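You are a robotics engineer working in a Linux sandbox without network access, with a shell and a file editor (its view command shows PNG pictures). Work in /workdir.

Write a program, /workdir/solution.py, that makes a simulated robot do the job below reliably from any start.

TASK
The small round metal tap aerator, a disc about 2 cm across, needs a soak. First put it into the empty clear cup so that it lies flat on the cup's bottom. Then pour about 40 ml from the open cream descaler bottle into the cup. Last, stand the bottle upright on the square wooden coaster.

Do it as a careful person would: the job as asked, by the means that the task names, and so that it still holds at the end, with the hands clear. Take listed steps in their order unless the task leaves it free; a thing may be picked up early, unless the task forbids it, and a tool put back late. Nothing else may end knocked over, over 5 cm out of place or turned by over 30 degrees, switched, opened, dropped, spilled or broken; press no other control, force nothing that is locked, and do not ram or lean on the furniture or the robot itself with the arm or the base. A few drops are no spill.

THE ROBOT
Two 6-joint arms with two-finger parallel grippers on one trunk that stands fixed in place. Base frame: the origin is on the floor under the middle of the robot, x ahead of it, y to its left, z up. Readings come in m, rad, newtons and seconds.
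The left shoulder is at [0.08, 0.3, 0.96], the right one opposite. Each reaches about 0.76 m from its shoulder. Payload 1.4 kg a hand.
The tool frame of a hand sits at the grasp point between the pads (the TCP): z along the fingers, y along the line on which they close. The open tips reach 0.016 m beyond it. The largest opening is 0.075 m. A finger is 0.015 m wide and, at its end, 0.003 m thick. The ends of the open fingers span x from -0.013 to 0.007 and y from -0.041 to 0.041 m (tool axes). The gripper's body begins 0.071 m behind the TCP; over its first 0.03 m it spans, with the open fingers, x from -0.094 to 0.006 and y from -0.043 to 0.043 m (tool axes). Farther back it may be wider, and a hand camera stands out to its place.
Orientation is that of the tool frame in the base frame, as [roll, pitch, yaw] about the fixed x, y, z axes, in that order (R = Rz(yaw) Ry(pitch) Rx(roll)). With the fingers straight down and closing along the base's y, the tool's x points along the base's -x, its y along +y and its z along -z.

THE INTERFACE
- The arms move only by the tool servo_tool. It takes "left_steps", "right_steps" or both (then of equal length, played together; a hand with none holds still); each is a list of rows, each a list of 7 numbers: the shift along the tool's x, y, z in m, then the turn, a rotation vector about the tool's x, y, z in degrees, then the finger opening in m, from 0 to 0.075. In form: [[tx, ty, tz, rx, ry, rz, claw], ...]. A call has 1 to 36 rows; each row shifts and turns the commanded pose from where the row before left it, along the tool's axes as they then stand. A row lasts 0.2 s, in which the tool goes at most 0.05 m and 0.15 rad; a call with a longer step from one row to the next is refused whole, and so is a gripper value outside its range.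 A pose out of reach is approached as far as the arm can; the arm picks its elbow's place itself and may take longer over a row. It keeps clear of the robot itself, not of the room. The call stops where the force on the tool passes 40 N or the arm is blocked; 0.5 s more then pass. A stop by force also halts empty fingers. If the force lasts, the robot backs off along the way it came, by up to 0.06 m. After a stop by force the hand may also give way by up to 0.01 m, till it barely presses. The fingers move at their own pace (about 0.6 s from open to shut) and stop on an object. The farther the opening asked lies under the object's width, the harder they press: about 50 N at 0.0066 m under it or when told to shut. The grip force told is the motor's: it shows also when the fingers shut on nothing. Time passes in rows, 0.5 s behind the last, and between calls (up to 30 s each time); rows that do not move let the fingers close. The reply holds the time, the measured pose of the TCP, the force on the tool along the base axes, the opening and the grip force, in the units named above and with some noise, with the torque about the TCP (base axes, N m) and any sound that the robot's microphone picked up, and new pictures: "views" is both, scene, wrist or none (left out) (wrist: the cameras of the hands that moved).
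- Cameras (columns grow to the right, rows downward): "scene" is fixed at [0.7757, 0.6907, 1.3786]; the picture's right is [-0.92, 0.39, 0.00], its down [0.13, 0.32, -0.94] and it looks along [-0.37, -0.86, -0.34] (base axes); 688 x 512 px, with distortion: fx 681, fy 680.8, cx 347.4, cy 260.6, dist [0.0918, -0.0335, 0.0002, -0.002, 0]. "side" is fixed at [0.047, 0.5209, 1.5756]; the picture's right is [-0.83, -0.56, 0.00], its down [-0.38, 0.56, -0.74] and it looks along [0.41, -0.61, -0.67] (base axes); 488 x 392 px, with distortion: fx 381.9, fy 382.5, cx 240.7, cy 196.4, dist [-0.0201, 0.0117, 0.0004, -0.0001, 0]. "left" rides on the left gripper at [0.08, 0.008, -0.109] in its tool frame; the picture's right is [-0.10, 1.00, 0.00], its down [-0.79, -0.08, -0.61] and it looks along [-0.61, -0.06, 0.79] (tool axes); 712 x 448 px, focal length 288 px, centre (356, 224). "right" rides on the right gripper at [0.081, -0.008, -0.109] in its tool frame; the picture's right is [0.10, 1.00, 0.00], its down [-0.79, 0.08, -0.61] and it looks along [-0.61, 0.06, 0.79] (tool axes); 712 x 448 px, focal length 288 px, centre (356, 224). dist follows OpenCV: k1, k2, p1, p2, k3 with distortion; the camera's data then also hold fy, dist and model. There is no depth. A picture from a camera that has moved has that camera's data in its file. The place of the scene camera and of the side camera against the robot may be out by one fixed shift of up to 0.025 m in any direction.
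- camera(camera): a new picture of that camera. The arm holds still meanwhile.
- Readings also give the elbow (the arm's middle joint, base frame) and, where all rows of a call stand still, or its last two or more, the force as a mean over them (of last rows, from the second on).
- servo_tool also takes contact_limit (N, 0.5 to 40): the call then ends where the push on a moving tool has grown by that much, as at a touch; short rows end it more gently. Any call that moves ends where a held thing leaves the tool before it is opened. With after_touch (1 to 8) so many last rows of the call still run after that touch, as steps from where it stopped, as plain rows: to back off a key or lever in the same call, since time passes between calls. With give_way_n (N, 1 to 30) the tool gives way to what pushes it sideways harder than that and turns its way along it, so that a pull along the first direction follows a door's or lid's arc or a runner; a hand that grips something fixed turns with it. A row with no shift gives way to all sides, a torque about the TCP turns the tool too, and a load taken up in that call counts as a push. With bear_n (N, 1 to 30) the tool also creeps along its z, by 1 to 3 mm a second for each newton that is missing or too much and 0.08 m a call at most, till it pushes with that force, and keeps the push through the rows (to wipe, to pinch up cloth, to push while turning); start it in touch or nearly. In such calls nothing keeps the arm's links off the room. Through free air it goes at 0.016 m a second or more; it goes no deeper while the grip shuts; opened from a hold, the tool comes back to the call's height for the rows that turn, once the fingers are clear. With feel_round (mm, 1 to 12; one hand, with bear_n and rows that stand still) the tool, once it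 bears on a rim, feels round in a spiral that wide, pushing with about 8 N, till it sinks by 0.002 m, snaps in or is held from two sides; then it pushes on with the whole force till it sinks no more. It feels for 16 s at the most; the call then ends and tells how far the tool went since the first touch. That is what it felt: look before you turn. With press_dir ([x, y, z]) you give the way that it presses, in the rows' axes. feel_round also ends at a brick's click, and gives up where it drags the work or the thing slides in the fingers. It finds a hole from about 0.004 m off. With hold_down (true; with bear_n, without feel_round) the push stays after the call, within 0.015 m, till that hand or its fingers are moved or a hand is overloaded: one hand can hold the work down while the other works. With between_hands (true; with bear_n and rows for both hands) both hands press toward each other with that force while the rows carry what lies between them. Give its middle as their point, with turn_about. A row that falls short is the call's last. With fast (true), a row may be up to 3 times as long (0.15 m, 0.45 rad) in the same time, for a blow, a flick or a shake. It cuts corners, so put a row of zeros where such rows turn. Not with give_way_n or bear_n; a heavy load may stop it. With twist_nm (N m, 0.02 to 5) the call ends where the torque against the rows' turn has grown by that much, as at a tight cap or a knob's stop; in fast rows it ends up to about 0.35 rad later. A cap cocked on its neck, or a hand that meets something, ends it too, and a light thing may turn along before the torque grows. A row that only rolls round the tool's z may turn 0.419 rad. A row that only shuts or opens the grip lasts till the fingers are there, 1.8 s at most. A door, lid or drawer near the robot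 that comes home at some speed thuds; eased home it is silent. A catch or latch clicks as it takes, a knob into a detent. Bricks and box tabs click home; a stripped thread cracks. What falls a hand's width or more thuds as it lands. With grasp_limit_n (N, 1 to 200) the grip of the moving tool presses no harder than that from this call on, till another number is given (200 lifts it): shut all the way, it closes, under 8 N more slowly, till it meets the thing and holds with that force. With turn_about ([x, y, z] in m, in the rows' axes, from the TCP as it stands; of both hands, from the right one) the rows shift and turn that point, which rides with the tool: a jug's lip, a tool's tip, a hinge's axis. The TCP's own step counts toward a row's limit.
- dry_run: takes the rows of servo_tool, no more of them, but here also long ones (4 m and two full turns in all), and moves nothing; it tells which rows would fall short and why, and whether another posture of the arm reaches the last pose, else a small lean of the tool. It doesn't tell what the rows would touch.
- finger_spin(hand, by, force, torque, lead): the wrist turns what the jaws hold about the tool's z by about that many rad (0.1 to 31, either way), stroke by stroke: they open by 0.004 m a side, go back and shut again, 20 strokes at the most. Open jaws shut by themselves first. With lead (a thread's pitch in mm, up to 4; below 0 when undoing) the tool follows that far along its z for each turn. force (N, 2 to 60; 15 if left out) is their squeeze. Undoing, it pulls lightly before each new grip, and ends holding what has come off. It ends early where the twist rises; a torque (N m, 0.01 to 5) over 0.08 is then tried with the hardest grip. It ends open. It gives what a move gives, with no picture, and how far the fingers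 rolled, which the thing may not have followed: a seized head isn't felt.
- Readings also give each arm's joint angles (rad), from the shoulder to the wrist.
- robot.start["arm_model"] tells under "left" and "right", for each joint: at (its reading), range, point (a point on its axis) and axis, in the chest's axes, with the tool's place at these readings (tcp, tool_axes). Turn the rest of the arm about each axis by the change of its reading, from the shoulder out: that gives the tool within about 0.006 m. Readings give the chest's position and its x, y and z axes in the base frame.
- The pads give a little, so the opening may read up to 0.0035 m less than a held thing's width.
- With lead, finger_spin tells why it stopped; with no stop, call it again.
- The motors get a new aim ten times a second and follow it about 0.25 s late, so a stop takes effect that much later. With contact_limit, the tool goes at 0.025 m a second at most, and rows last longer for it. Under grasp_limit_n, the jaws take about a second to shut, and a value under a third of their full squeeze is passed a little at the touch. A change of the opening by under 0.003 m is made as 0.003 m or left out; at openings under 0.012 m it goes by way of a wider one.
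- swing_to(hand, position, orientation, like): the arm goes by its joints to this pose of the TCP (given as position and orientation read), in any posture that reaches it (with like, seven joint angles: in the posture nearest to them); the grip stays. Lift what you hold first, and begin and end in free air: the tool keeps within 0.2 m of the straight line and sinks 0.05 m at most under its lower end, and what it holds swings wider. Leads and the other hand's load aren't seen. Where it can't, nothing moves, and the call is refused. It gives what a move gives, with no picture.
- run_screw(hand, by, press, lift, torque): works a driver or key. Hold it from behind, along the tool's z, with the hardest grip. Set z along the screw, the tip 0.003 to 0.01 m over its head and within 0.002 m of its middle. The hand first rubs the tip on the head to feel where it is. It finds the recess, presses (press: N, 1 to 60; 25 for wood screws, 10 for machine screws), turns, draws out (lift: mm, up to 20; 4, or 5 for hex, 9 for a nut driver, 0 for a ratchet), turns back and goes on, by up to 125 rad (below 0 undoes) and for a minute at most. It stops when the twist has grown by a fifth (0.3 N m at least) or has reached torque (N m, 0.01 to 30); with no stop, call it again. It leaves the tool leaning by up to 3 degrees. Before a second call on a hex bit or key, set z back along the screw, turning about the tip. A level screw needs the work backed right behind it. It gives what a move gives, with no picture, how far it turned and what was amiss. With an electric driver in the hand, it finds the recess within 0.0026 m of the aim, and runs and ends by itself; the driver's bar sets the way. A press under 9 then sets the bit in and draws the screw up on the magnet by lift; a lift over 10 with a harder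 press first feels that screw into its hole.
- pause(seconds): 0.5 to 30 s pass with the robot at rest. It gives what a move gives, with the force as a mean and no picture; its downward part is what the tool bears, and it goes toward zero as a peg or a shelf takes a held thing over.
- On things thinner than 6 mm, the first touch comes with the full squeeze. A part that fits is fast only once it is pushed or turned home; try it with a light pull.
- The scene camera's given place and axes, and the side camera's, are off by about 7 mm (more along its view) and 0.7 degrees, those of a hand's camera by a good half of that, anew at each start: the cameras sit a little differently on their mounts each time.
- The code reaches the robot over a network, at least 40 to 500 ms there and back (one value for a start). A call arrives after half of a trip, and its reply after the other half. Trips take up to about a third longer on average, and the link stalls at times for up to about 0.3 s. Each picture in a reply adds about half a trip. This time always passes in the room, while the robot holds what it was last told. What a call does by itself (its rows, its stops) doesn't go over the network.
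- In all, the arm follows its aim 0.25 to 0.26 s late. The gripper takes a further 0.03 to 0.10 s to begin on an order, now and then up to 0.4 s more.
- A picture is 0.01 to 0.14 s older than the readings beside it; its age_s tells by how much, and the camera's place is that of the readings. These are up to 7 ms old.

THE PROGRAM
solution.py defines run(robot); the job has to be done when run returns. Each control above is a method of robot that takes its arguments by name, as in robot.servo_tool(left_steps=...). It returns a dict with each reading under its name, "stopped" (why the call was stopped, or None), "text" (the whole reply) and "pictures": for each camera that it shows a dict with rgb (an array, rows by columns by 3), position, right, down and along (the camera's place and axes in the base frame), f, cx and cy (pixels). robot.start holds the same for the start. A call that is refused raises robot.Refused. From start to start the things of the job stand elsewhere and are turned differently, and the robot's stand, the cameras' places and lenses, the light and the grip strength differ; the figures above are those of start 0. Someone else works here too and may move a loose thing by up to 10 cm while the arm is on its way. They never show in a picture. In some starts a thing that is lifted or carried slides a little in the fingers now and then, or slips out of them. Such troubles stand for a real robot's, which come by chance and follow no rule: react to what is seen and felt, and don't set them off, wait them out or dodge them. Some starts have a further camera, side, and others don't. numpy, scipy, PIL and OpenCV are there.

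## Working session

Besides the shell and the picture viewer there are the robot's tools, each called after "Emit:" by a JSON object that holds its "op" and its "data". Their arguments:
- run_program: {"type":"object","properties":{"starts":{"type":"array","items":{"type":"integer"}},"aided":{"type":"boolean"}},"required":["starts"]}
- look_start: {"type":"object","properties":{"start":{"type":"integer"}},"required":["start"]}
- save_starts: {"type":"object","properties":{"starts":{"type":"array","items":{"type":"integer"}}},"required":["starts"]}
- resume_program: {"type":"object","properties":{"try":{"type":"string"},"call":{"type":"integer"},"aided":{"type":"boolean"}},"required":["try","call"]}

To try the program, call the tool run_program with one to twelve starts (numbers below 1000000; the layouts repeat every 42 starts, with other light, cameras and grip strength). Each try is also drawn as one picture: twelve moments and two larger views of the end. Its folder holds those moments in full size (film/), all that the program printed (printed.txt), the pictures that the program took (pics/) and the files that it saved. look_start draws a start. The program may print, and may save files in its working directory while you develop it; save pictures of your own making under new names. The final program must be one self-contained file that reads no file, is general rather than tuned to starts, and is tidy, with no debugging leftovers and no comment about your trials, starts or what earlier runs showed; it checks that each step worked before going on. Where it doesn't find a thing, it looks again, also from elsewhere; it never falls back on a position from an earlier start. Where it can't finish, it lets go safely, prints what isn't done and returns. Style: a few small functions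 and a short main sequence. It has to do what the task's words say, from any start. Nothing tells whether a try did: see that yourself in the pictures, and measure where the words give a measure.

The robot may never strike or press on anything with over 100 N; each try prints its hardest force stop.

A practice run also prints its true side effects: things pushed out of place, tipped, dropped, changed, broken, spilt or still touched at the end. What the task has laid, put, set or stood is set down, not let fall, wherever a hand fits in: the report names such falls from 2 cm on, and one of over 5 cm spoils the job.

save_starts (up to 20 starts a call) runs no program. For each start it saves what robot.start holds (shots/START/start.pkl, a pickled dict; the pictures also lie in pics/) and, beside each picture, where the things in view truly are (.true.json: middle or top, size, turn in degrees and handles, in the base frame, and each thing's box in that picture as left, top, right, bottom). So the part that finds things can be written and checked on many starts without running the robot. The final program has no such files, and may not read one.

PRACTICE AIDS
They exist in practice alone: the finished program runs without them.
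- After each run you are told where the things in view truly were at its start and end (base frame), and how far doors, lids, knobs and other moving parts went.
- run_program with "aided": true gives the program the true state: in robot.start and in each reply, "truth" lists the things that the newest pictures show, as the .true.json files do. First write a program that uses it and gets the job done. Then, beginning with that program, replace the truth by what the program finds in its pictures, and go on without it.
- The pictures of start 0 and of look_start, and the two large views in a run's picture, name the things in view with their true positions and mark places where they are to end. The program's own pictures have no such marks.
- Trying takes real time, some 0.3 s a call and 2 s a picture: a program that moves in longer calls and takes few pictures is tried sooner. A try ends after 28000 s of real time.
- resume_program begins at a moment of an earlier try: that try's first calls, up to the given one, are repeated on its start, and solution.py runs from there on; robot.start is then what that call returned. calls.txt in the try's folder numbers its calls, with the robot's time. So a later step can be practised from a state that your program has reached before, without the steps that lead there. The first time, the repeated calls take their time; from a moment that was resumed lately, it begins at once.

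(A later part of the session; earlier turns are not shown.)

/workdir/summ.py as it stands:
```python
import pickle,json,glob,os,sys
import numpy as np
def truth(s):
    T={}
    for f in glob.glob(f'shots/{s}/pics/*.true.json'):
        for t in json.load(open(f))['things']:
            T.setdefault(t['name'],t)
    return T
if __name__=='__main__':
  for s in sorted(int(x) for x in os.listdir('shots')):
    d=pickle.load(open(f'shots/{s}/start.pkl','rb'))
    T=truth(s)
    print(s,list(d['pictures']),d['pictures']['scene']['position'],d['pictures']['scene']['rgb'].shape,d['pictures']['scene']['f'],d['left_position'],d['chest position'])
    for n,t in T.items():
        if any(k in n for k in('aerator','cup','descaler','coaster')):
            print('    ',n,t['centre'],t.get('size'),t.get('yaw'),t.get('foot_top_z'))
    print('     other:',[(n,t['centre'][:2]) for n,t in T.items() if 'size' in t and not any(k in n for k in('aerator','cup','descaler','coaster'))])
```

```bash
cd /workdir; mkdir -p view; python3 -c "
import cv2,numpy as np
for g in range(4):
    ims=[]
    for s in range(g*6,g*6+6):
        im=cv2.imread(f'shots/{s}/pics/000_scene.png'); cv2.putText(im,str(s),(5,25),0,1,(0,255,255),2); ims.append(im)
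    cv2.imwrite(f'view/m{g}.jpg',np.vstack([np.hstack(ims[:3]),np.hstack(ims[3:])]))
"
```

```text
(no output)
```

View /workdir/view/m0.jpg

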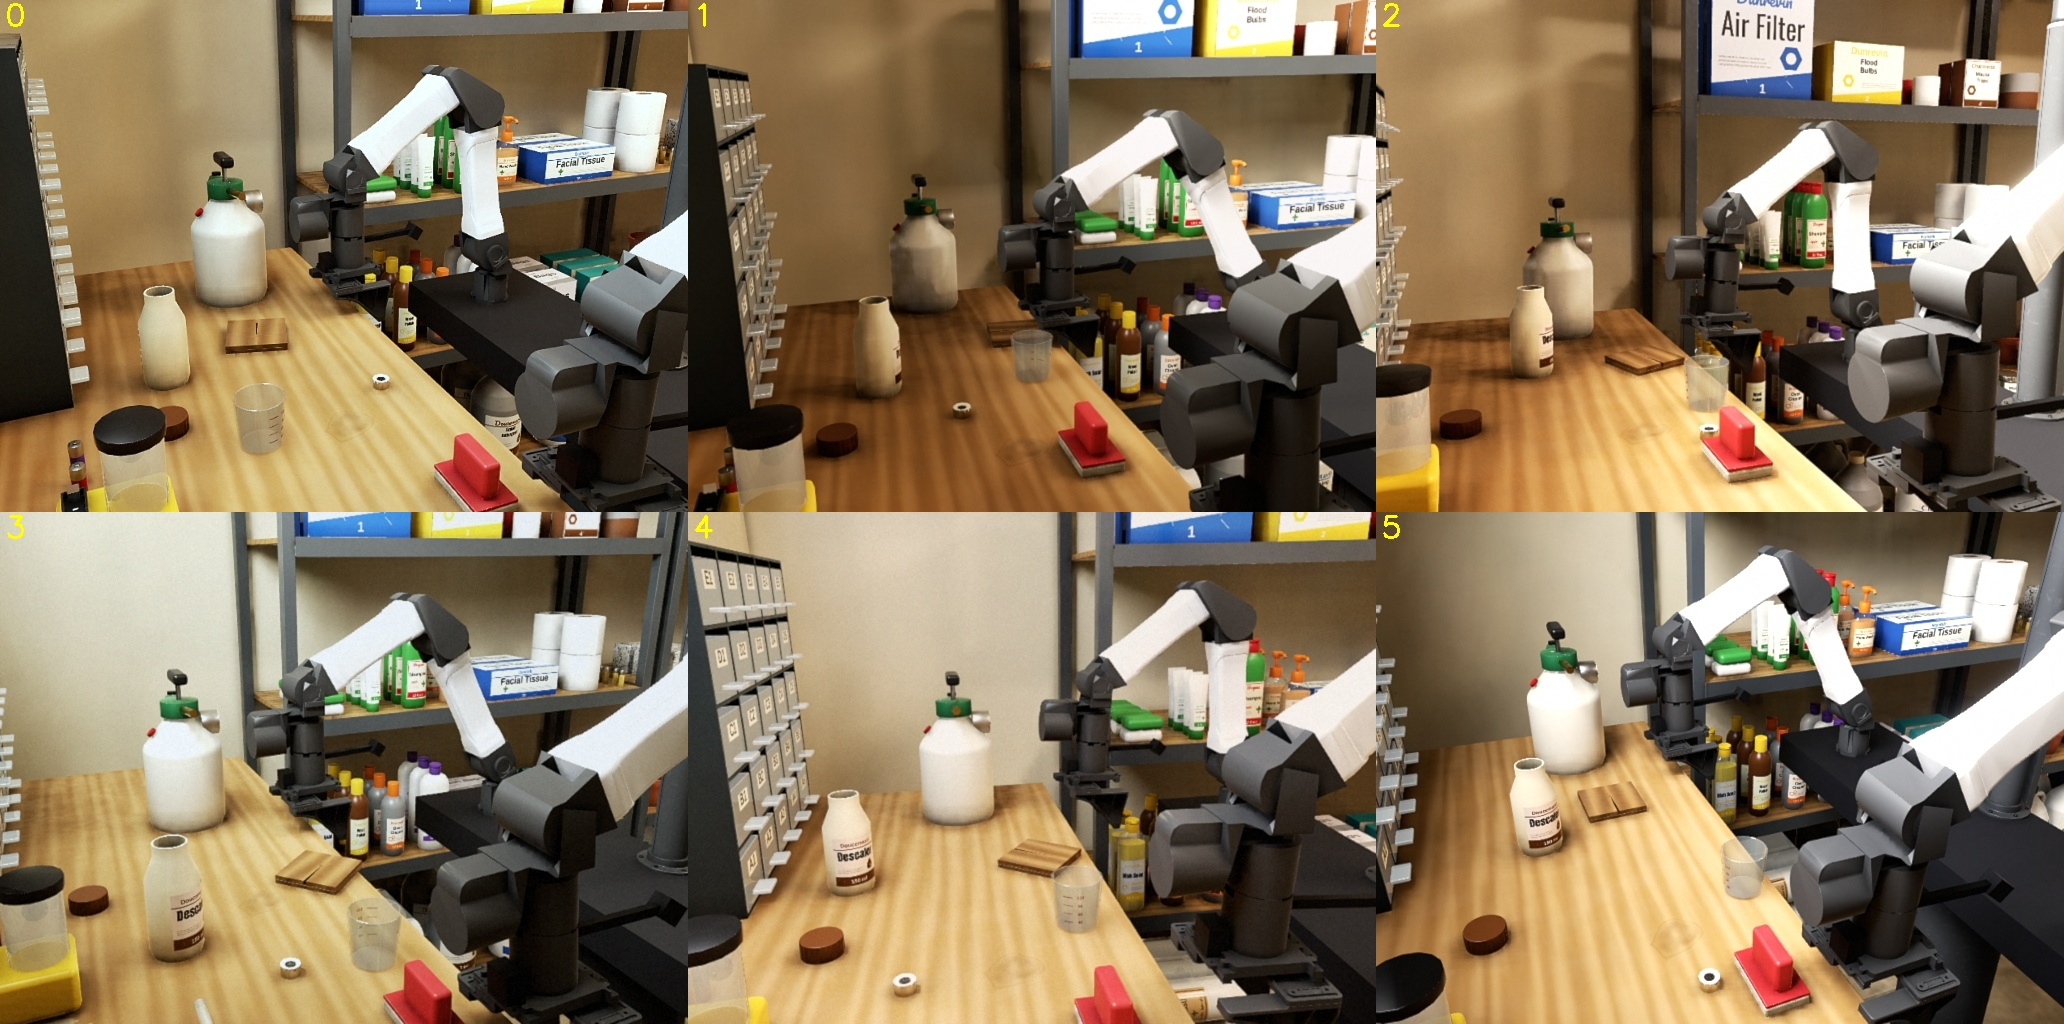

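View /workdir/view/m1.jpg

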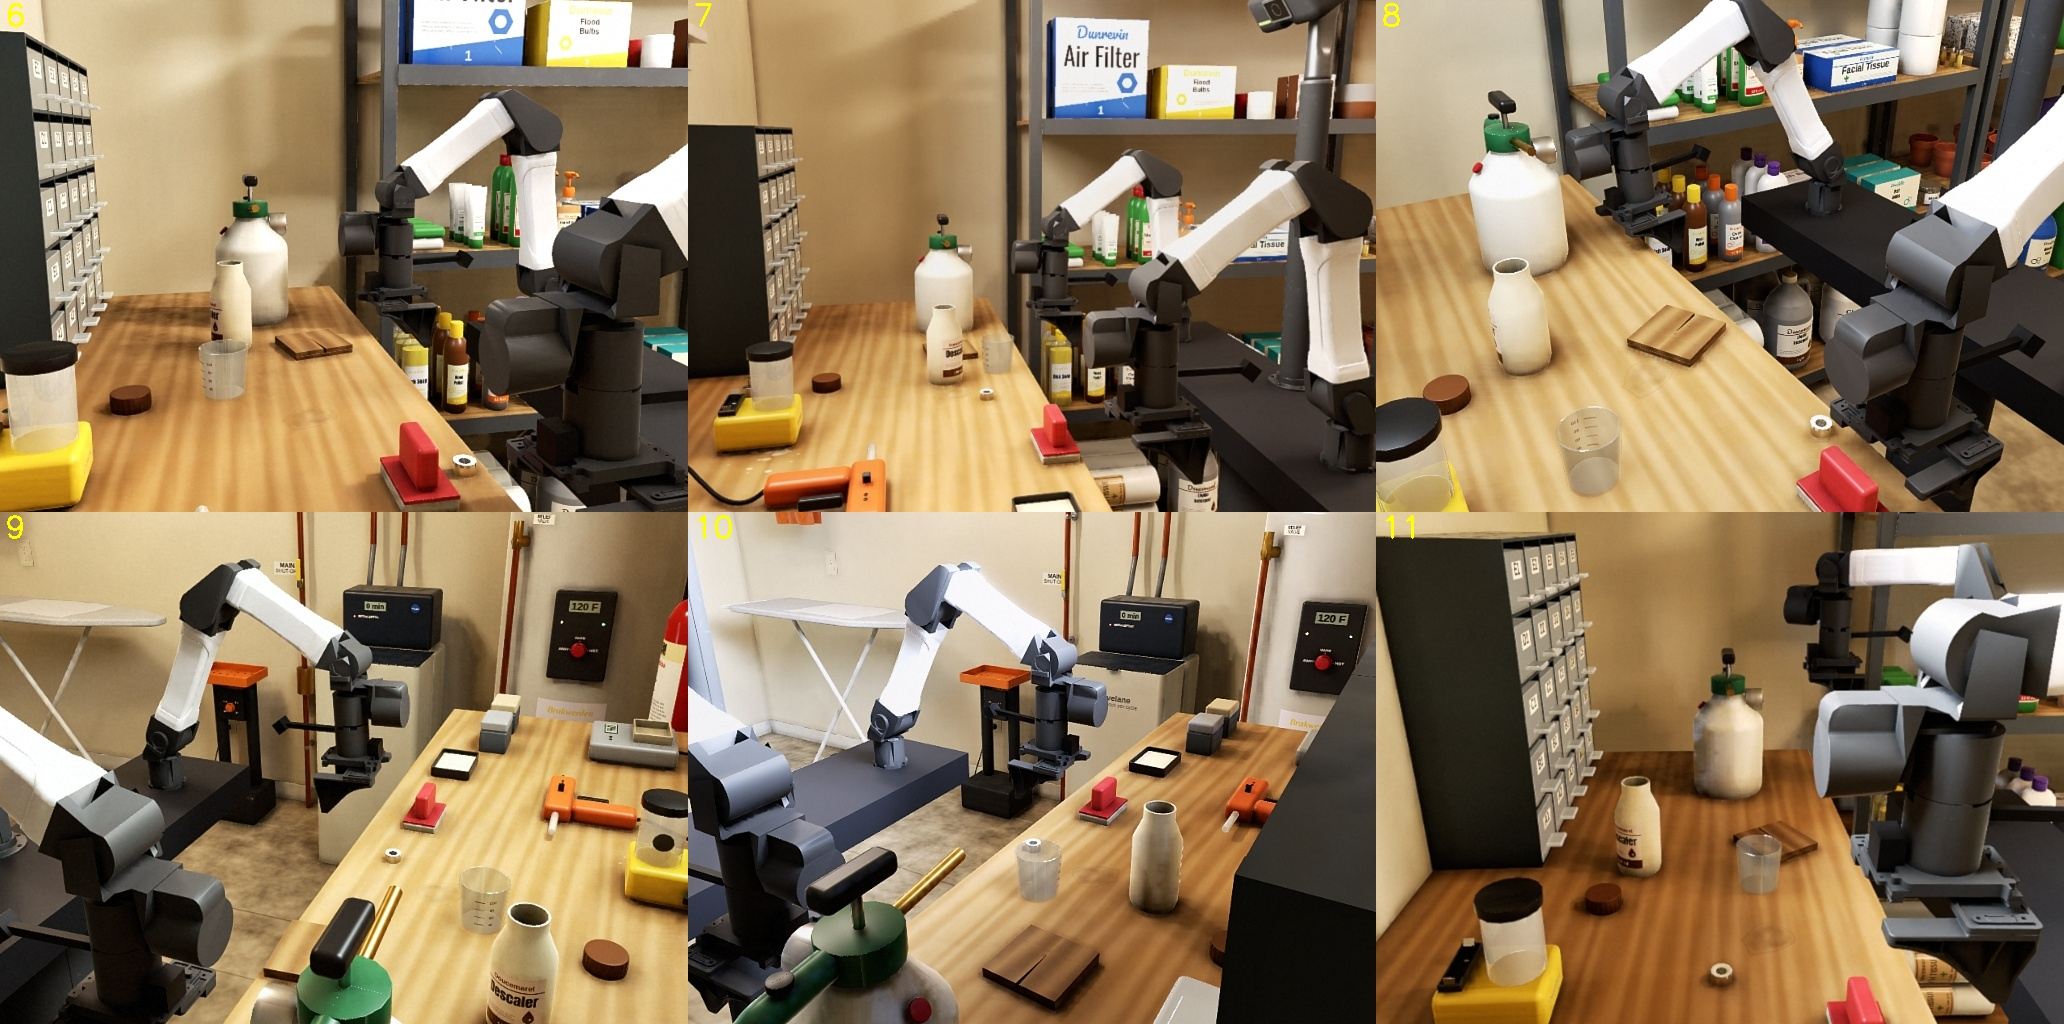

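```bash
cd /workdir; cat > kin.py <<'E'
import numpy as np, pickle
from scipy.spatial.transform import Rotation as Rot
from scipy.optimize import least_squares
def rv(v): return Rot.from_rotvec(v).as_matrix()
class Kin:
    def __init__(s,start,hand):
        m=start['arm_model'][hand]
        k=[0,1,3,4,5,6]
        s.at=np.array(m['at'])[k]; s.ax=np.array(m['axis'])[k]; s.ax/=np.linalg.norm(s.ax,axis=1)[:,None]
        s.pt=np.array(m['point'])[k]+start['chest position']; s.rng=np.array(m['range'])[k]
        s.p=np.array(m['tcp'])+start['chest position']; s.R=Rot.from_matrix(np.array(m['tool_axes']).T).as_matrix()
    def fk(s,q,jac=False):
        R=np.eye(3);t=np.zeros(3);A=[];P=[]
        for a,p,d in zip(s.ax,s.pt,q-s.at):
            A.append(R@a);P.append(R@p+t)
            r=rv(a*d); t=t+R@(p-r@p); R=R@r
        p=R@s.p+t
        if jac:
            A=np.array(A);P=np.array(P)
            return p,R@s.R,np.vstack([np.cross(A,p-P).T,A.T]),P
        return p,R@s.R
    def ik(s,p,R,q=None,n=60):
        q=s.at.copy() if q is None else q.copy()
        lo=s.rng[:,0]+.03;hi=s.rng[:,1]-.03; lo[2]=.3
        for i in range(n):
            pp,RR,J,_=s.fk(q,True)
            e=np.r_[p-pp,Rot.from_matrix(R@RR.T).as_rotvec()*.2]
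            if np.linalg.norm(e)<2e-4: break
            J[3:]*=.2
            d=np.linalg.solve(J.T@J+1e-4*np.eye(6),J.T@e)
            q=np.clip(q+d*min(1,.4/abs(d).max()),lo,hi)
        return q,np.linalg.norm(e)
def aim(yaw,tilt,roll=0):
    return rv([0,0,yaw])@rv([0,-tilt,0])@np.diag([-1.,1,-1])@rv([0,0,roll])
E
python3 -c "
from kin import *
import summ
d=pickle.load(open('shots/0/start.pkl','rb'))
K={h:Kin(d,h) for h in('left','right')}
def mintilt(p):
    o=[]
    for h,y in(('left',.3),('right',-.3)):
        yaw=np.arctan2(p[1]-y,p[0]-.06)
        for t in range(0,100,3):
            q,e=K[h].ik(np.array(p),aim(yaw,np.radians(t)))
            if e<1e-3: break
        o.append(t)
    return o
for s in range(32):
    T=summ.truth(s)
    print(s,[ (n[:8],mintilt(T[n]['centre'][:2]+[z])) for n,z in(('tap aerator',.91),('dosing cup',.92),('dosing cup',.98),('descaler bottle',.97),('split wooden coaster',.98))])
"
python3 -c "
import cv2,numpy as np
a=cv2.imread('shots/9/pics/000_scene.png')[130:330,260:440]
b=cv2.imread('shots/11/pics/000_scene.png')[290:512,460:688]
c=cv2.imread('shots/7/pics/000_scene.png')[290:512,380:608]
cv2.imwrite('view/g.png',np.hstack([cv2.resize(x,(int(x.shape[1]*700/x.shape[0]),700),interpolation=cv2.INTER_CUBIC) for x in(a,b,c)]))
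"
```

```text
0 [('tap aera', [9, 3]), ('dosing c', [36, 45]), ('dosing c', [42, 51]), ('descaler', [87, 48]), ('split wo', [66, 18])]
1 [('tap aera', [57, 42]), ('dosing c', [48, 12]), ('dosing c', [51, 18]), ('descaler', [99, 63]), ('split wo', [84, 12])]
2 [('tap aera', [12, 21]), ('dosing c', [21, 6]), ('dosing c', [27, 12]), ('descaler', [99, 39]), ('split wo', [66, 6])]
3 [('tap aera', [33, 57]), ('dosing c', [12, 42]), ('dosing c', [21, 48]), ('descaler', [69, 72]), ('split wo', [39, 18])]
4 [('tap aera', [36, 99]), ('dosing c', [3, 30]), ('dosing c', [12, 36]), ('descaler', [81, 69]), ('split wo', [33, 15])]
5 [('tap aera', [21, 75]), ('dosing c', [9, 33]), ('dosing c', [15, 36]), ('descaler', [93, 60]), ('split wo', [72, 30])]
6 [('tap aera', [0, 39]), ('dosing c', [54, 42]), ('dosing c', [60, 48]), ('descaler', [93, 33]), ('split wo', [57, 12])]
7 [('tap aera', [21, 36]), ('dosing c', [30, 15]), ('dosing c', [36, 21]), ('descaler', [48, 42]), ('split wo', [66, 30])]
8 [('tap aera', [0, 51]), ('dosing c', [51, 99]), ('dosing c', [54, 99]), ('descaler', [75, 60]), ('split wo', [33, 33])]
9 [('tap aera', [21, 45]), ('dosing c', [63, 63]), ('dosing c', [69, 69]), ('descaler', [99, 72]), ('split wo', [51, 24])]
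10 [('tap aera', [21, 36]), ('dosing c', [42, 36]), ('dosing c', [48, 42]), ('descaler', [72, 81]), ('split wo', [90, 48])]
11 [('tap aera', [6, 45]), ('dosing c', [15, 9]), ('dosing c', [21, 18]), ('descaler', [54, 39]), ('split wo', [33, 3])]
12 [('tap aera', [45, 81]), ('dosing c', [30, 21]), ('dosing c', [36, 27]), ('descaler', [72, 57]), ('split wo', [54, 15])]
13 [('tap aera', [6, 9]), ('dosing c', [33, 6]), ('dosing c', [39, 15]), ('descaler', [99, 48]), ('split wo', [48, 3])]
14 [('tap aera', [27, 57]), ('dosing c', [9, 39]), ('dosing c', [18, 45]), ('descaler', [57, 57]), ('split wo', [36, 21])]
15 [('tap aera', [9, 36]), ('dosing c', [42, 81]), ('dosing c', [48, 84]), ('descaler', [78, 54]), ('split wo', [57, 24])]
16 [('tap aera', [30, 54]), ('dosing c', [57, 63]), ('dosing c', [63, 69]), ('descaler', [72, 42]), ('split wo', [54, 9])]
17 [('tap aera', [48, 99]), ('dosing c', [21, 36]), ('dosing c', [27, 42]), ('descaler', [48, 57]), ('split wo', [69, 39])]
18 [('tap aera', [6, 39]), ('dosing c', [33, 81]), ('dosing c', [39, 87]), ('descaler', [57, 54]), ('split wo', [54, 24])]
19 [('tap aera', [33, 99]), ('dosing c', [51, 99]), ('dosing c', [57, 99]), ('descaler', [60, 60]), ('split wo', [72, 36])]
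20 [('tap aera', [39, 63]), ('dosing c', [36, 78]), ('dosing c', [42, 81]), ('descaler', [30, 48]), ('split wo', [66, 42])]
21 [('tap aera', [45, 84]), ('dosing c', [78, 60]), ('dosing c', [84, 66]), ('descaler', [63, 39]), ('split wo', [99, 48])]
22 [('tap aera', [18, 99]), ('dosing c', [33, 48]), ('dosing c', [36, 51]), ('descaler', [63, 63]), ('split wo', [57, 18])]
23 [('tap aera', [36, 48]), ('dosing c', [18, 33]), ('dosing c', [24, 39]), ('descaler', [81, 51]), ('split wo', [51, 27])]
24 [('tap aera', [57, 90]), ('dosing c', [24, 33]), ('dosing c', [30, 39]), ('descaler', [99, 69]), ('split wo', [63, 30])]
25 [('tap aera', [45, 99]), ('dosing c', [33, 39]), ('dosing c', [39, 45]), ('descaler', [99, 90]), ('split wo', [45, 27])]
26 [('tap aera', [30, 75]), ('dosing c', [18, 27]), ('dosing c', [24, 33]), ('descaler', [78, 66]), ('split wo', [39, 18])]
27 [('tap aera', [21, 69]), ('dosing c', [24, 51]), ('dosing c', [33, 54]), ('descaler', [45, 33]), ('split wo', [48, 15])]
28 [('tap aera', [30, 60]), ('dosing c', [45, 57]), ('dosing c', [48, 63]), ('descaler', [99, 42]), ('split wo', [54, 36])]
29 [('tap aera', [33, 0]), ('dosing c', [57, 36]), ('dosing c', [60, 42]), ('descaler', [99, 48]), ('split wo', [99, 24])]
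30 [('tap aera', [6, 36]), ('dosing c', [48, 42]), ('dosing c', [54, 48]), ('descaler', [66, 33]), ('split wo', [84, 3])]
31 [('tap aera', [48, 99]), ('dosing c', [48, 60]), ('dosing c', [54, 63]), ('descaler', [99, 69]), ('split wo', [66, 30])]
```

View /workdir/view/g.png

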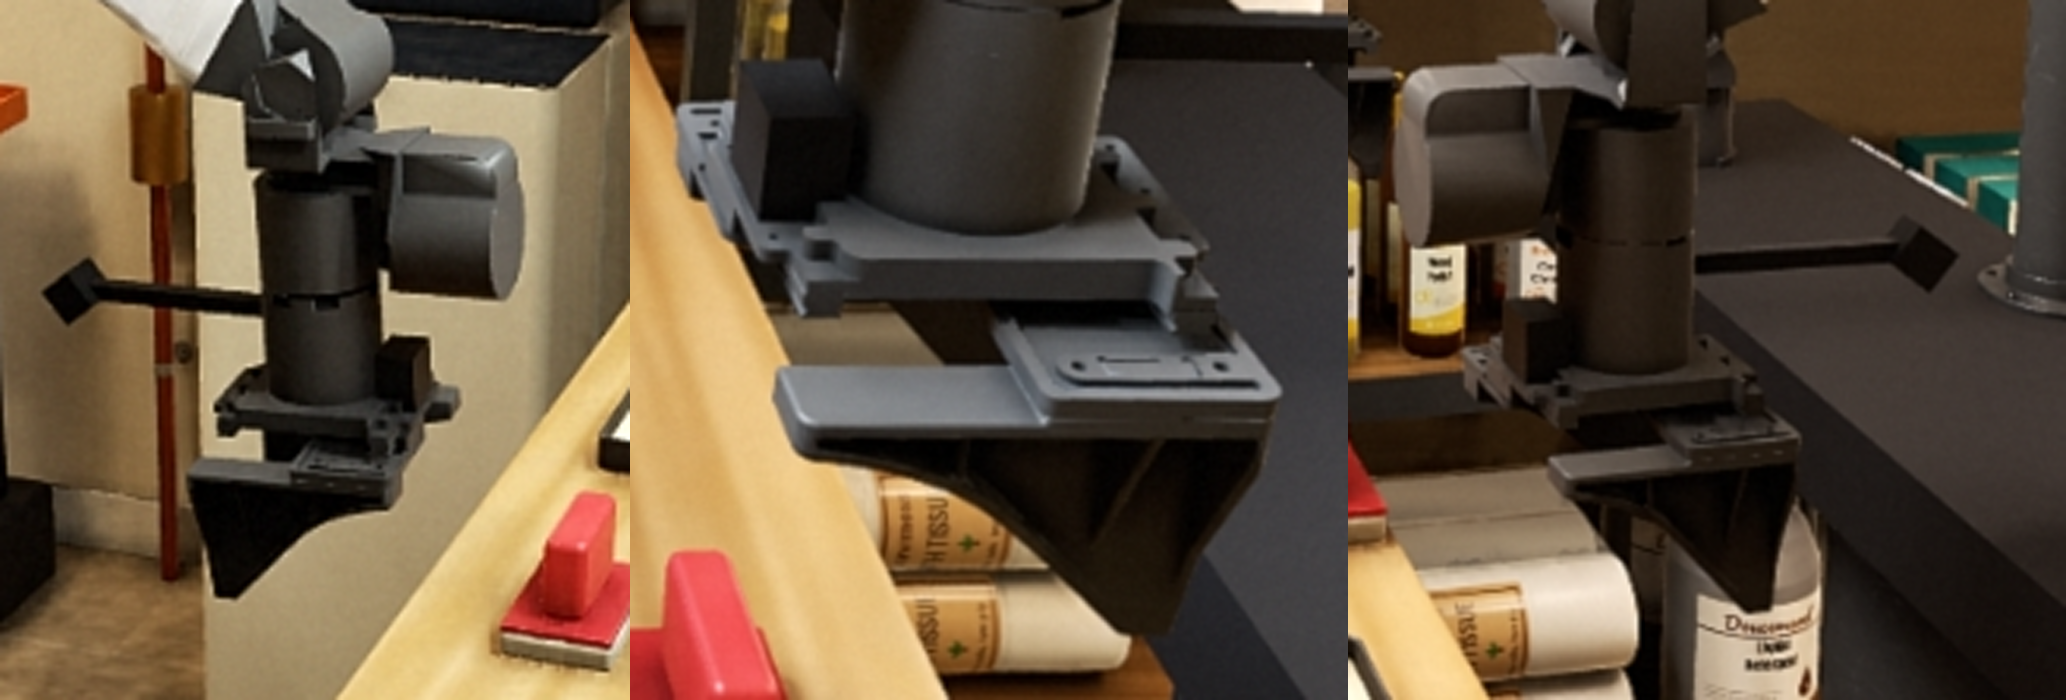

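```bash
cd /workdir; cat > lib0.py <<'E'
import numpy as np, pickle, time
from scipy.spatial.transform import Rotation as Rot
def rv(v): return Rot.from_rotvec(v).as_matrix()
def lg(R): return Rot.from_matrix(R).as_rotvec()
def aim(yaw,tilt,roll=0):
    return rv([0,0,yaw])@rv([0,-tilt,0])@np.diag([-1.,1,-1])@rv([0,0,roll])
LOG=[]
def log(tag,r):
    d={k:v for k,v in r.items() if k!='pictures'}
    d['tag']=tag
    d['pictures']={c:{k:v for k,v in p.items()} for c,p in (r.get('pictures') or {}).items()}
    LOG.append(d)
def dump():
    pickle.dump(LOG,open('log.pkl','wb'))
class Arm:
    def __init__(s,robot,h):
        s.r=robot;s.h=h;s.last=robot.start
        s.p,s.R=s.meas();s.g=s.last[h+'_gripper_width'];s.g=min(s.g,.075)
        s.base=np.array([.06,.3 if h=='left' else -.3,.96])
    def meas(s):
        return np.array(s.last[s.h+'_position']),Rot.from_euler('xyz',s.last[s.h+'_orientation']).as_matrix()
    def yaw(s,p): return np.arctan2(p[1]-s.base[1],p[0]-s.base[0])
    def go(s,p=None,R=None,g=None,step=.03,turn=.12,hold=0,tag='',**kw):
        p=s.p if p is None else np.array(p,float);R=s.R if R is None else R
        if g is not None: s.g=g
        w=lg(s.R.T@R);n=max(1,int(np.ceil(max(np.linalg.norm(p-s.p)/step,np.linalg.norm(w)/turn))))
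        rows=[list(map(float,[*((s.R@rv(w*i/n)).T@(p-s.p)/n),*np.degrees(w/n),s.g])) for i in range(n)]+[[0,0,0,0,0,0,s.g]]*hold
        for i in range(0,len(rows),36):
            s.last=s.r.servo_tool(**{s.h+'_steps':rows[i:i+36]},**kw)
        s.p,s.R=p,R
        s.last['cmd']=(s.h,p,R)
        log(tag,s.last)
        mp,mR=s.meas()
        print(tag,s.h,'t',s.last['t'],'cmd',p.round(4),'err mm',((mp-p)*1e3).round(1),'deg',np.degrees(lg(mR@R.T)).round(2),'F',s.last[s.h+'_contact_force'],'w',s.last[s.h+'_gripper_width'],s.last[s.h+'_gripper_force'],s.last['stopped'])
        return s.last
def tru(r,name):
    for t in r.get('truth',[]):
        if name in t['name']: return t
E
cat > exp1.py <<'E'
def run(robot):
    log('start',robot.start)
    print(type(robot.start['truth']), [k for k in robot.start])
    L,R=Arm(robot,'left'),Arm(robot,'right')
    for A in (L,R):
        A.go(A.p+[-.02,0,.2],tag='up')
        for i in range(3): A.go(tag='hold')
        A.go(A.p+[0.003,0,0],tag='small')
        A.go(A.p+[0.003,0,0],tag='small')
        A.go(A.p+[0.003,0,0],tag='small')
    print(A.last['text'])
    for A,sg in ((L,1),(R,-1)):
        for p,t in (([.40,.2*sg,1.12],10),([.45,.12*sg,1.15],20),([.5,.1*sg,1.1],0),([.55,.05*sg,1.1],40),([.4,.2*sg,1.2],-10)):
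            p=np.array(p)
            A.go(p,aim(A.yaw(p),np.radians(t)),tag='look',views='both')
        p=np.array([.3,.3*sg,1.1]);A.go(p,aim(0,0),tag='park')
    print(A.last['text'])
    r=robot.camera(camera='side');print(r.keys());print(r['text']);log('cam',r)
    r=robot.dry_run(left_steps=[[0,0,.5,0,0,0,.07]]);print(r)
    dump()
E
cat lib0.py exp1.py > solution.py
```

```text
(no output)
```

Emit:
{"op": "run_program", "data": {"starts": [0], "aided": true}}

```text
start 0: the program ran to its end; ended at 30 s after 28 calls; force stops 0; side effects: none; picture: runs/003_start0/film.png
truly, at the start (base frame, m): tap aerator middle [0.425, -0.021, 0.906], turned 65.0 degrees; dosing cup middle [0.607, 0.037, 0.93], turned -147.0 degrees; descaler bottle middle [0.683, -0.151, 0.965], turned 32.0 degrees; split wooden coaster middle [0.538, -0.224, 0.906], turned 74.0 degrees; paint pad middle [0.43, 0.21, 0.927], turned -90.0 degrees; touch-up paint tray middle [0.43, 0.46, 0.91], turned -90.0 degrees; pressure sprayer middle [0.53, -0.411, 1.006], turned -90.0 degrees; right tool drawer middle [0.536, -0.23, 0.761], slid to 0.0 (shut 0.0, open 0.336); left tool drawer middle [0.536, 0.43, 0.761], slid to 0.0 (shut 0.0, open 0.336); glue gun switch middle [0.622, 0.362, 0.935], turned to -0.0 degrees (shut 0.0, open 40.0); sprayer vent key middle [0.576, -0.41, 1.056], slid to -0.0 (shut 0.0, open 0.003); glue gun middle [0.669, 0.35, 0.915], turned -90.0 degrees; sprayer pump handle middle [0.53, -0.41, 1.141], slid to -0.0 (shut 0.0, open 0.09); sprayer thumb trigger middle [0.53, -0.472, 1.105], slid to -0.0 (shut 0.0, open 0.003); glue gun trigger middle [0.672, 0.367, 0.915], slid to -0.0 (shut 0.0, open 0.014); dish soap bottle flip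 lid middle [0.134, -0.682, 0.776], turned to -0.0 degrees (shut 0.0, open 150.0)
truly, at the end (base frame, m): tap aerator middle [0.425, -0.021, 0.906], turned 65.0 degrees; dosing cup middle [0.607, 0.037, 0.93], turned -147.0 degrees; descaler bottle middle [0.683, -0.151, 0.965], turned 32.0 degrees; split wooden coaster middle [0.538, -0.224, 0.906], turned 74.0 degrees; paint pad middle [0.43, 0.21, 0.927], turned -90.0 degrees; touch-up paint tray middle [0.43, 0.46, 0.91], turned -90.0 degrees; pressure sprayer middle [0.53, -0.411, 1.006], turned -90.0 degrees; sprayer pump handle middle [0.53, -0.41, 1.141], slid to -0.0 (shut 0.0, open 0.09); sprayer vent key middle [0.576, -0.41, 1.056], slid to -0.0 (shut 0.0, open 0.003); sprayer thumb trigger middle [0.53, -0.472, 1.105], slid to -0.0 (shut 0.0, open 0.003); right tool drawer middle [0.536, -0.23, 0.761], slid to 0.0 (shut 0.0, open 0.336); glue gun switch middle [0.622, 0.362, 0.935], turned to -0.0 degrees (shut 0.0, open 40.0); left tool drawer middle [0.536, 0.43, 0.761], slid to 0.0 (shut 0.0, open 0.336); trimmer battery middle [0.48, 0.6, 0.932], turned -90.0 degrees; glue gun middle [0.669, 0.35, 0.915], turned -90.0 degrees; glue gun trigger middle [0.672, 0.367, 0.915], slid to -0.0 (shut 0.0, open 0.014)
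truly, parts that move: right tool drawer slides from 0 (shut) to 336 (open) mm: 0 at the start, 0 to 0 on the way, 0 at the end; left tool drawer slides from 0 (shut) to 336 (open) mm: 0 at the start, 0 to 0 on the way, 0 at the end; glue gun switch turns from 0 (shut) to 40 (open) degrees: -0 at the start, -0 to -0 on the way, -0 at the end; sprayer vent key slides from 0 (shut) to 3 (open) mm: -0 at the start, -0 to -0 on the way, -0 at the end; sprayer pump handle slides from 0 (shut) to 90 (open) mm: -0 at the start, -0 to -0 on the way, -0 at the end; sprayer thumb trigger slides from 0 (shut) to 3 (open) mm: -0 at the start, -0 to -0 on the way, -0 at the end; glue gun trigger slides from 0 (shut) to 14 (open) mm: -0 at the start, -0 to -0 on the way, -0 at the end; dish soap bottle flip lid turns from 0 (shut) to 150 (open) degrees: -0 at the start, -0 to -0 on the way, -0 at the end
me': 'dosing cup', 'centre': [0.607, 0.037, 0.93], 'size': [0.06, 0.057, 0.06], 'yaw': -147.0, 'tilt': 0, 'foot_top_z': [0.9, 0.96]}, {'name': 'descaler bottle', 'centre': [0.683, -0.151, 0.965], 'size': [0.06, 0.058, 0.13], 'yaw': 32.0, 'tilt': 0, 'foot_top_z': [0.9, 1.03]}, {'name': 'split wooden coaster', 'centre': [0.538, -0.224, 0.906], 'size': [0.09, 0.09, 0.012], 'yaw': 74.0, 'tilt': 0, 'foot_top_z': [0.9, 0.912]}, {'name': 'paint pad', 'centre': [0.43, 0.21, 0.927], 'size': [0.08, 0.05, 0.055], 'yaw': -90.0, 'tilt': 0, 'foot_top_z': [0.9, 0.955]}, {'name': 'touch-up paint tray', 'centre': [0.43, 0.46, 0.91], 'size': [0.1, 0.07, 0.02], 'yaw': -90.0, 'tilt': 0, 'foot_top_z': [0.9, 0.92]}, {'name': 'pressure sprayer', 'centre': [0.53, -0.411, 1.006], 'size': [0.234, 0.124, 0.212], 'yaw': -90.0, 'tilt': 0, 'foot_top_z': [0.9, 1.112]}, {'name': 'sprayer pump handle', 'centre': [0.53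, -0.41, 1.141], 'handles': [[0.53, -0.41, 1.141]], 'moves': 'slides', 'axis': [0.0, 0.0, 1.0], 'now': -0.0, 'shut_open': [0.0, 0.09]}, {'name': 'sprayer vent key', 'centre': [0.576, -0.41, 1.056], 'handles': [[0.578, -0.41, 1.058]], 'moves': 'slides', 'axis': [-0.71, 0.0, -0.71], 'now': -0.0, 'shut_open': [0.0, 0.003]}, {'name': 'sprayer thumb trigger', 'centre': [0.53, -0.472, 1.105], 'handles': [[0.53, -0.472, 1.108]], 'moves': 'slides', 'axis': [0.0, 0.0, -1.0], 'now': -0.0, 'shut_open': [0.0, 0.003]}, {'name': 'right tool drawer', 'centre': [0.536, -0.23, 0.761], 'handles': [[0.338, -0.23, 0.782]], 'moves': 'slides', 'axis': [-1.0, 0.0, 0.0], 'now': 0.0, 'shut_open': [0.0, 0.336]}, {'name': 'glue gun switch', 'centre': [0.622, 0.362, 0.935], 'handles': [[0.622, 0.363, 0.938]], 'moves': 'turns', 'axis': [1.0, 0.0, 0.0], 'pivot': [0.622, 0.36, 0.93], 'now': -0.0, 'shut_open': [0.0, 40.0]}, {'name': 'left tool drawer', 'centre': [0.536, 0.43, 0.761], 'handles': [[0.338, 0.43, 0.782]], 'moves': 'slides', 'axis': [-1.0, 0.0, 0.0], 'now': 0.0, 'shut_open': [0.0, 0.336]}, {'name': 'trimmer battery', 'centre': [0.48, 0.6, 0.932], 'size': [0.078, 0.052, 0.065], 'yaw': -90.0, 'tilt': 0, 'foot_top_z': [0.9, 0.965]}, {'name': 'glue gun', 'centre': [0.669, 0.35, 0.915], 'size': [0.22, 0.133, 0.03], 'yaw': -90.0, 'tilt': 0, 'foot_top_z': [0.9, 0.93], 'handles': [[0.695, 0.326, 0.915]]}, {'name': 'glue gun trigger', 'centre': [0.672, 0.367, 0.915], 'handles': [[0.675, 0.372, 0.915]], 'moves': 'slides', 'axis': [0.0, -1.0, 0.0], 'now': -0.0, 'shut_open': [0.0, 0.014]}], 'pictures': {}}
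```

```bash
cd /workdir; ls runs/003_start0 runs/003_start0/pics | tr '\n' ' '; cut -c1-420 runs/003_start0/printed.txt | grep -v -e joint -e elbow -e chest -e torque | head -80; python3 -c "
import cv2,glob,numpy as np
f=sorted(glob.glob('runs/003_start0/pics/*_left.png'))[-5:]+sorted(glob.glob('runs/003_start0/pics/*_right.png'))[-5:]
print(f)
ims=[cv2.imread(x) for x in f]
ims=[ims[i] for i in (0,1,3,4,5,6,7,8,9)]
cv2.imwrite('view/a.jpg',np.vstack([np.hstack(ims[i:i+3]) for i in (0,3,6)]))"
```

```text
runs/003_start0: calls.txt film film.png log.pkl pics printed.txt solution.py  runs/003_start0/pics: 000_left.json 000_left.png 000_right.json 000_right.png 000_scene.json 000_scene.png 000_side.json 000_side.png 017_left.json 017_left.png 017_scene.json 017_scene.png 018_left.json 018_left.png 018_scene.json 018_scene.png 019_left.json 019_left.png 019_scene.json 019_scene.png 020_left.json 020_left.png 020_scene.json 020_scene.png 021_left.json 021_left.png 021_scene.json 021_scene.png 023_right.json 023_right.png 023_scene.json 023_scene.png 024_right.json 024_right.png 024_scene.json 024_scene.png 025_right.json 025_right.png 025_scene.json 025_scene.png 026_right.json 026_right.png 026_scene.json 026_scene.png 027_right.json 027_right.png 027_scene.json 027_scene.png 029_side.json 029_side.png up left t 1.8 cmd [0.2856 0.3011 1.0853] err mm [  4.4  -0.4 -53.4] deg [0.   0.4  0.11] F [-2.3, 0.1, -2.4] w 0.0749 0.1 None
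hold left t 2.5 cmd [0.2856 0.3011 1.0853] err mm [  4.5  -0.4 -53.3] deg [0.   0.4  0.11] F [-1.1, 0.5, -2.4] w 0.0749 0.1 None
hold left t 3.3 cmd [0.2856 0.3011 1.0853] err mm [  4.5  -0.4 -53.3] deg [0.   0.4  0.11] F [-1.7, -0.8, -2.2] w 0.0749 0.0 None
hold left t 4.0 cmd [0.2856 0.3011 1.0853] err mm [  4.5  -0.4 -53.3] deg [0.   0.4  0.11] F [-1.5, 0.4, -0.7] w 0.0749 0.0 None
small left t 4.8 cmd [0.2886 0.3011 1.0853] err mm [  4.3  -0.4 -50.4] deg [-0.   -0.29  0.06] F [-3.5, -0.5, -2.4] w 0.0749 0.1 None
small left t 5.5 cmd [0.2916 0.3011 1.0853] err mm [  2.6  -0.4 -50.9] deg [-0.   -0.17  0.17] F [-3.3, 0.0, -2.9] w 0.0749 0.0 None
small left t 6.2 cmd [0.2946 0.3011 1.0853] err mm [  2.5  -0.5 -51.2] deg [-0.   -0.11  0.17] F [-3.2, -0.5, -2.1] w 0.0749 0.1 None
up right t 8.0 cmd [ 0.2873 -0.3025  1.0845] err mm [  5.    0.4 -52.6] deg [ 0.    0.69 -0.11] F [-2.2, -0.4, -3.6] w 0.0749 0.0 None
hold right t 8.7 cmd [ 0.2873 -0.3025  1.0845] err mm [  5.1   0.7 -52.6] deg [ 0.    0.63 -0.  ] F [0.3, -0.8, -3.0] w 0.0749 0.1 None
hold right t 9.5 cmd [ 0.2873 -0.3025  1.0845] err mm [  5.1   0.7 -52.5] deg [ 0.    0.63 -0.  ] F [0.1, -0.9, -2.1] w 0.0749 0.1 None
hold right t 10.2 cmd [ 0.2873 -0.3025  1.0845] err mm [  5.2   0.7 -52.5] deg [ 0.    0.63 -0.  ] F [-0.4, -0.1, -3.1] w 0.0749 0.1 None
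small right t 11.0 cmd [ 0.2903 -0.3025  1.0845] err mm [  5.3   0.2 -48.9] deg [-0.   -0.29 -0.11] F [0.1, -0.7, -1.3] w 0.0749 0.0 None
small right t 11.7 cmd [ 0.2933 -0.3025  1.0845] err mm [  3.8   0.4 -49.2] deg [-0.   -0.11 -0.  ] F [-5.9, 0.3, -5.7] w 0.0749 0.1 None
small right t 12.4 cmd [ 0.2963 -0.3025  1.0845] err mm [  3.5  -0.3 -49.5] deg [-0.   -0.17 -0.11] F [-4.0, 1.4, -2.4] w 0.0749 0.1 None
t: 12.4
left_position: [0.2974, 0.3006, 1.0342]
left_orientation: [3.133, 0.005, 3.137]
left_contact_force: [-3.1, 0.1, -1.8]
left_gripper_width: 0.0749
left_gripper_force: 0.0
right_position: [0.2998, -0.3028, 1.035]
right_orientation: [-3.135, 0.01, 3.138]
right_contact_force: [-4.0, 1.4, -2.4]
right_gripper_width: 0.0749
right_gripper_force: 0.1
look left t 13.6 cmd [0.4  0.2  1.12] err mm [-68.4  69.2 -75.5] deg [ 1.42  6.18 10.58] F [-1.9, 0.9, -2.8] w 0.0749 0.1 None
look left t 15.0 cmd [0.45 0.12 1.15] err mm [-51.1  79.9 -79.7] deg [ 1.34  6.1  10.75] F [1.2, 1.5, -0.2] w 0.0749 0.0 None
look left t 15.9 cmd [0.5 0.1 1.1] err mm [-96.6  98.4 -35.9] deg [ -4.92 -11.65  10.52] F [2.7, -1.8, 1.5] w 0.0749 0.0 None
look left t 17.7 cmd [0.55 0.05 1.1 ] err mm [-88.3 106.6 -24.1] deg [ -5.   -11.04  10.55] F [4.9, -1.7, 3.4] w 0.0749 0.0 None
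look left t 19.6 cmd [0.4 0.2 1.2] err mm [-66.7  40.3 -89. ] deg [ -9.09 -28.02   7.36] F [-1.2, -0.6, -2.1] w 0.0749 0.1 None
park left t 21.4 cmd [0.3 0.3 1.1] err mm [ -14.4    9.8 -138.1] deg [ -9.19 -27.85   7.38] F [4.7, -0.6, 2.7] w 0.0749 0.1 None
look right t 22.3 cmd [ 0.4  -0.2   1.12] err mm [-82.3 -87.3 -79.2] deg [ -1.44   7.42 -13.89] F [-2.7, -0.3, -1.7] w 0.0749 0.1 None
look right t 23.7 cmd [ 0.45 -0.12  1.15] err mm [ -63.8 -103.3  -87.8] deg [ -1.6    7.45 -13.73] F [-1.3, -1.6, -1.7] w 0.0749 0.1 None
look right t 24.5 cmd [ 0.5 -0.1  1.1] err mm [-102.9 -121.   -50.7] deg [  3.69  -8.65 -13.54] F [-4.6, -1.0, -3.9] w 0.0749 0.0 None
look right t 26.4 cmd [ 0.55 -0.05  1.1 ] err mm [ -92.  -132.9  -41.9] deg [  3.53  -7.45 -13.81] F [6.1, 1.2, 3.3] w 0.0749 0.0 None
look right t 28.2 cmd [ 0.4 -0.2  1.2] err mm [-68.1 -55.1 -99.4] deg [  7.74 -26.16 -10.04] F [-1.6, 0.0, -3.8] w 0.0749 0.1 None
park right t 30.0 cmd [ 0.3 -0.3  1.1] err mm [ -22.7  -23.  -144.4] deg [  7.52 -25.73  -9.93] F [0.9, 1.3, 0.9] w 0.0749 0.1 None
t: 30.0
left_position: [0.2851, 0.3098, 0.9615]
left_orientation: [-2.934, 0.47, -2.96]
left_contact_force: [2.0, -0.9, 1.3]
left_gripper_width: 0.0749
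left_gripper_force: 0.0
right_position: [0.2773, -0.323, 0.9556]
right_orientation: [2.96, 0.433, 2.925]
right_contact_force: [0.9, 1.3, 0.9]
right_gripper_width: 0.0749
right_gripper_force: 0.1
dict_keys(['stopped', 'text', 'taken', 'truth', 'pictures'])
taken
{'stopped': None, 'text': 'every row is in reach', 'every row is in reach': '', 'truth': [{'name': 'tap aerator', 'centre': [0.425, -0.021, 0.906], 'size': [0.022, 0.021, 0.012], 'yaw': 65.0, 'tilt': 0, 'foot_top_z': [0.9, 0.912]}, {'name': 'dosing cup', 'centre': [0.607, 0.037, 0.93], 'size': [0.06, 0.057, 0.06], 'yaw': -147.0, 'tilt': 0, 'foot_top_z': [0.9, 0.96]}, {'name': 'descaler bottle', 'centre': [0.683, -0.1
['runs/003_start0/pics/017_left.png', 'runs/003_start0/pics/018_left.png', 'runs/003_start0/pics/019_left.png', 'runs/003_start0/pics/020_left.png', 'runs/003_start0/pics/021_left.png', 'runs/003_start0/pics/023_right.png', 'runs/003_start0/pics/024_right.png', 'runs/003_start0/pics/025_right.png', 'runs/003_start0/pics/026_right.png', 'runs/003_start0/pics/027_right.png']
```

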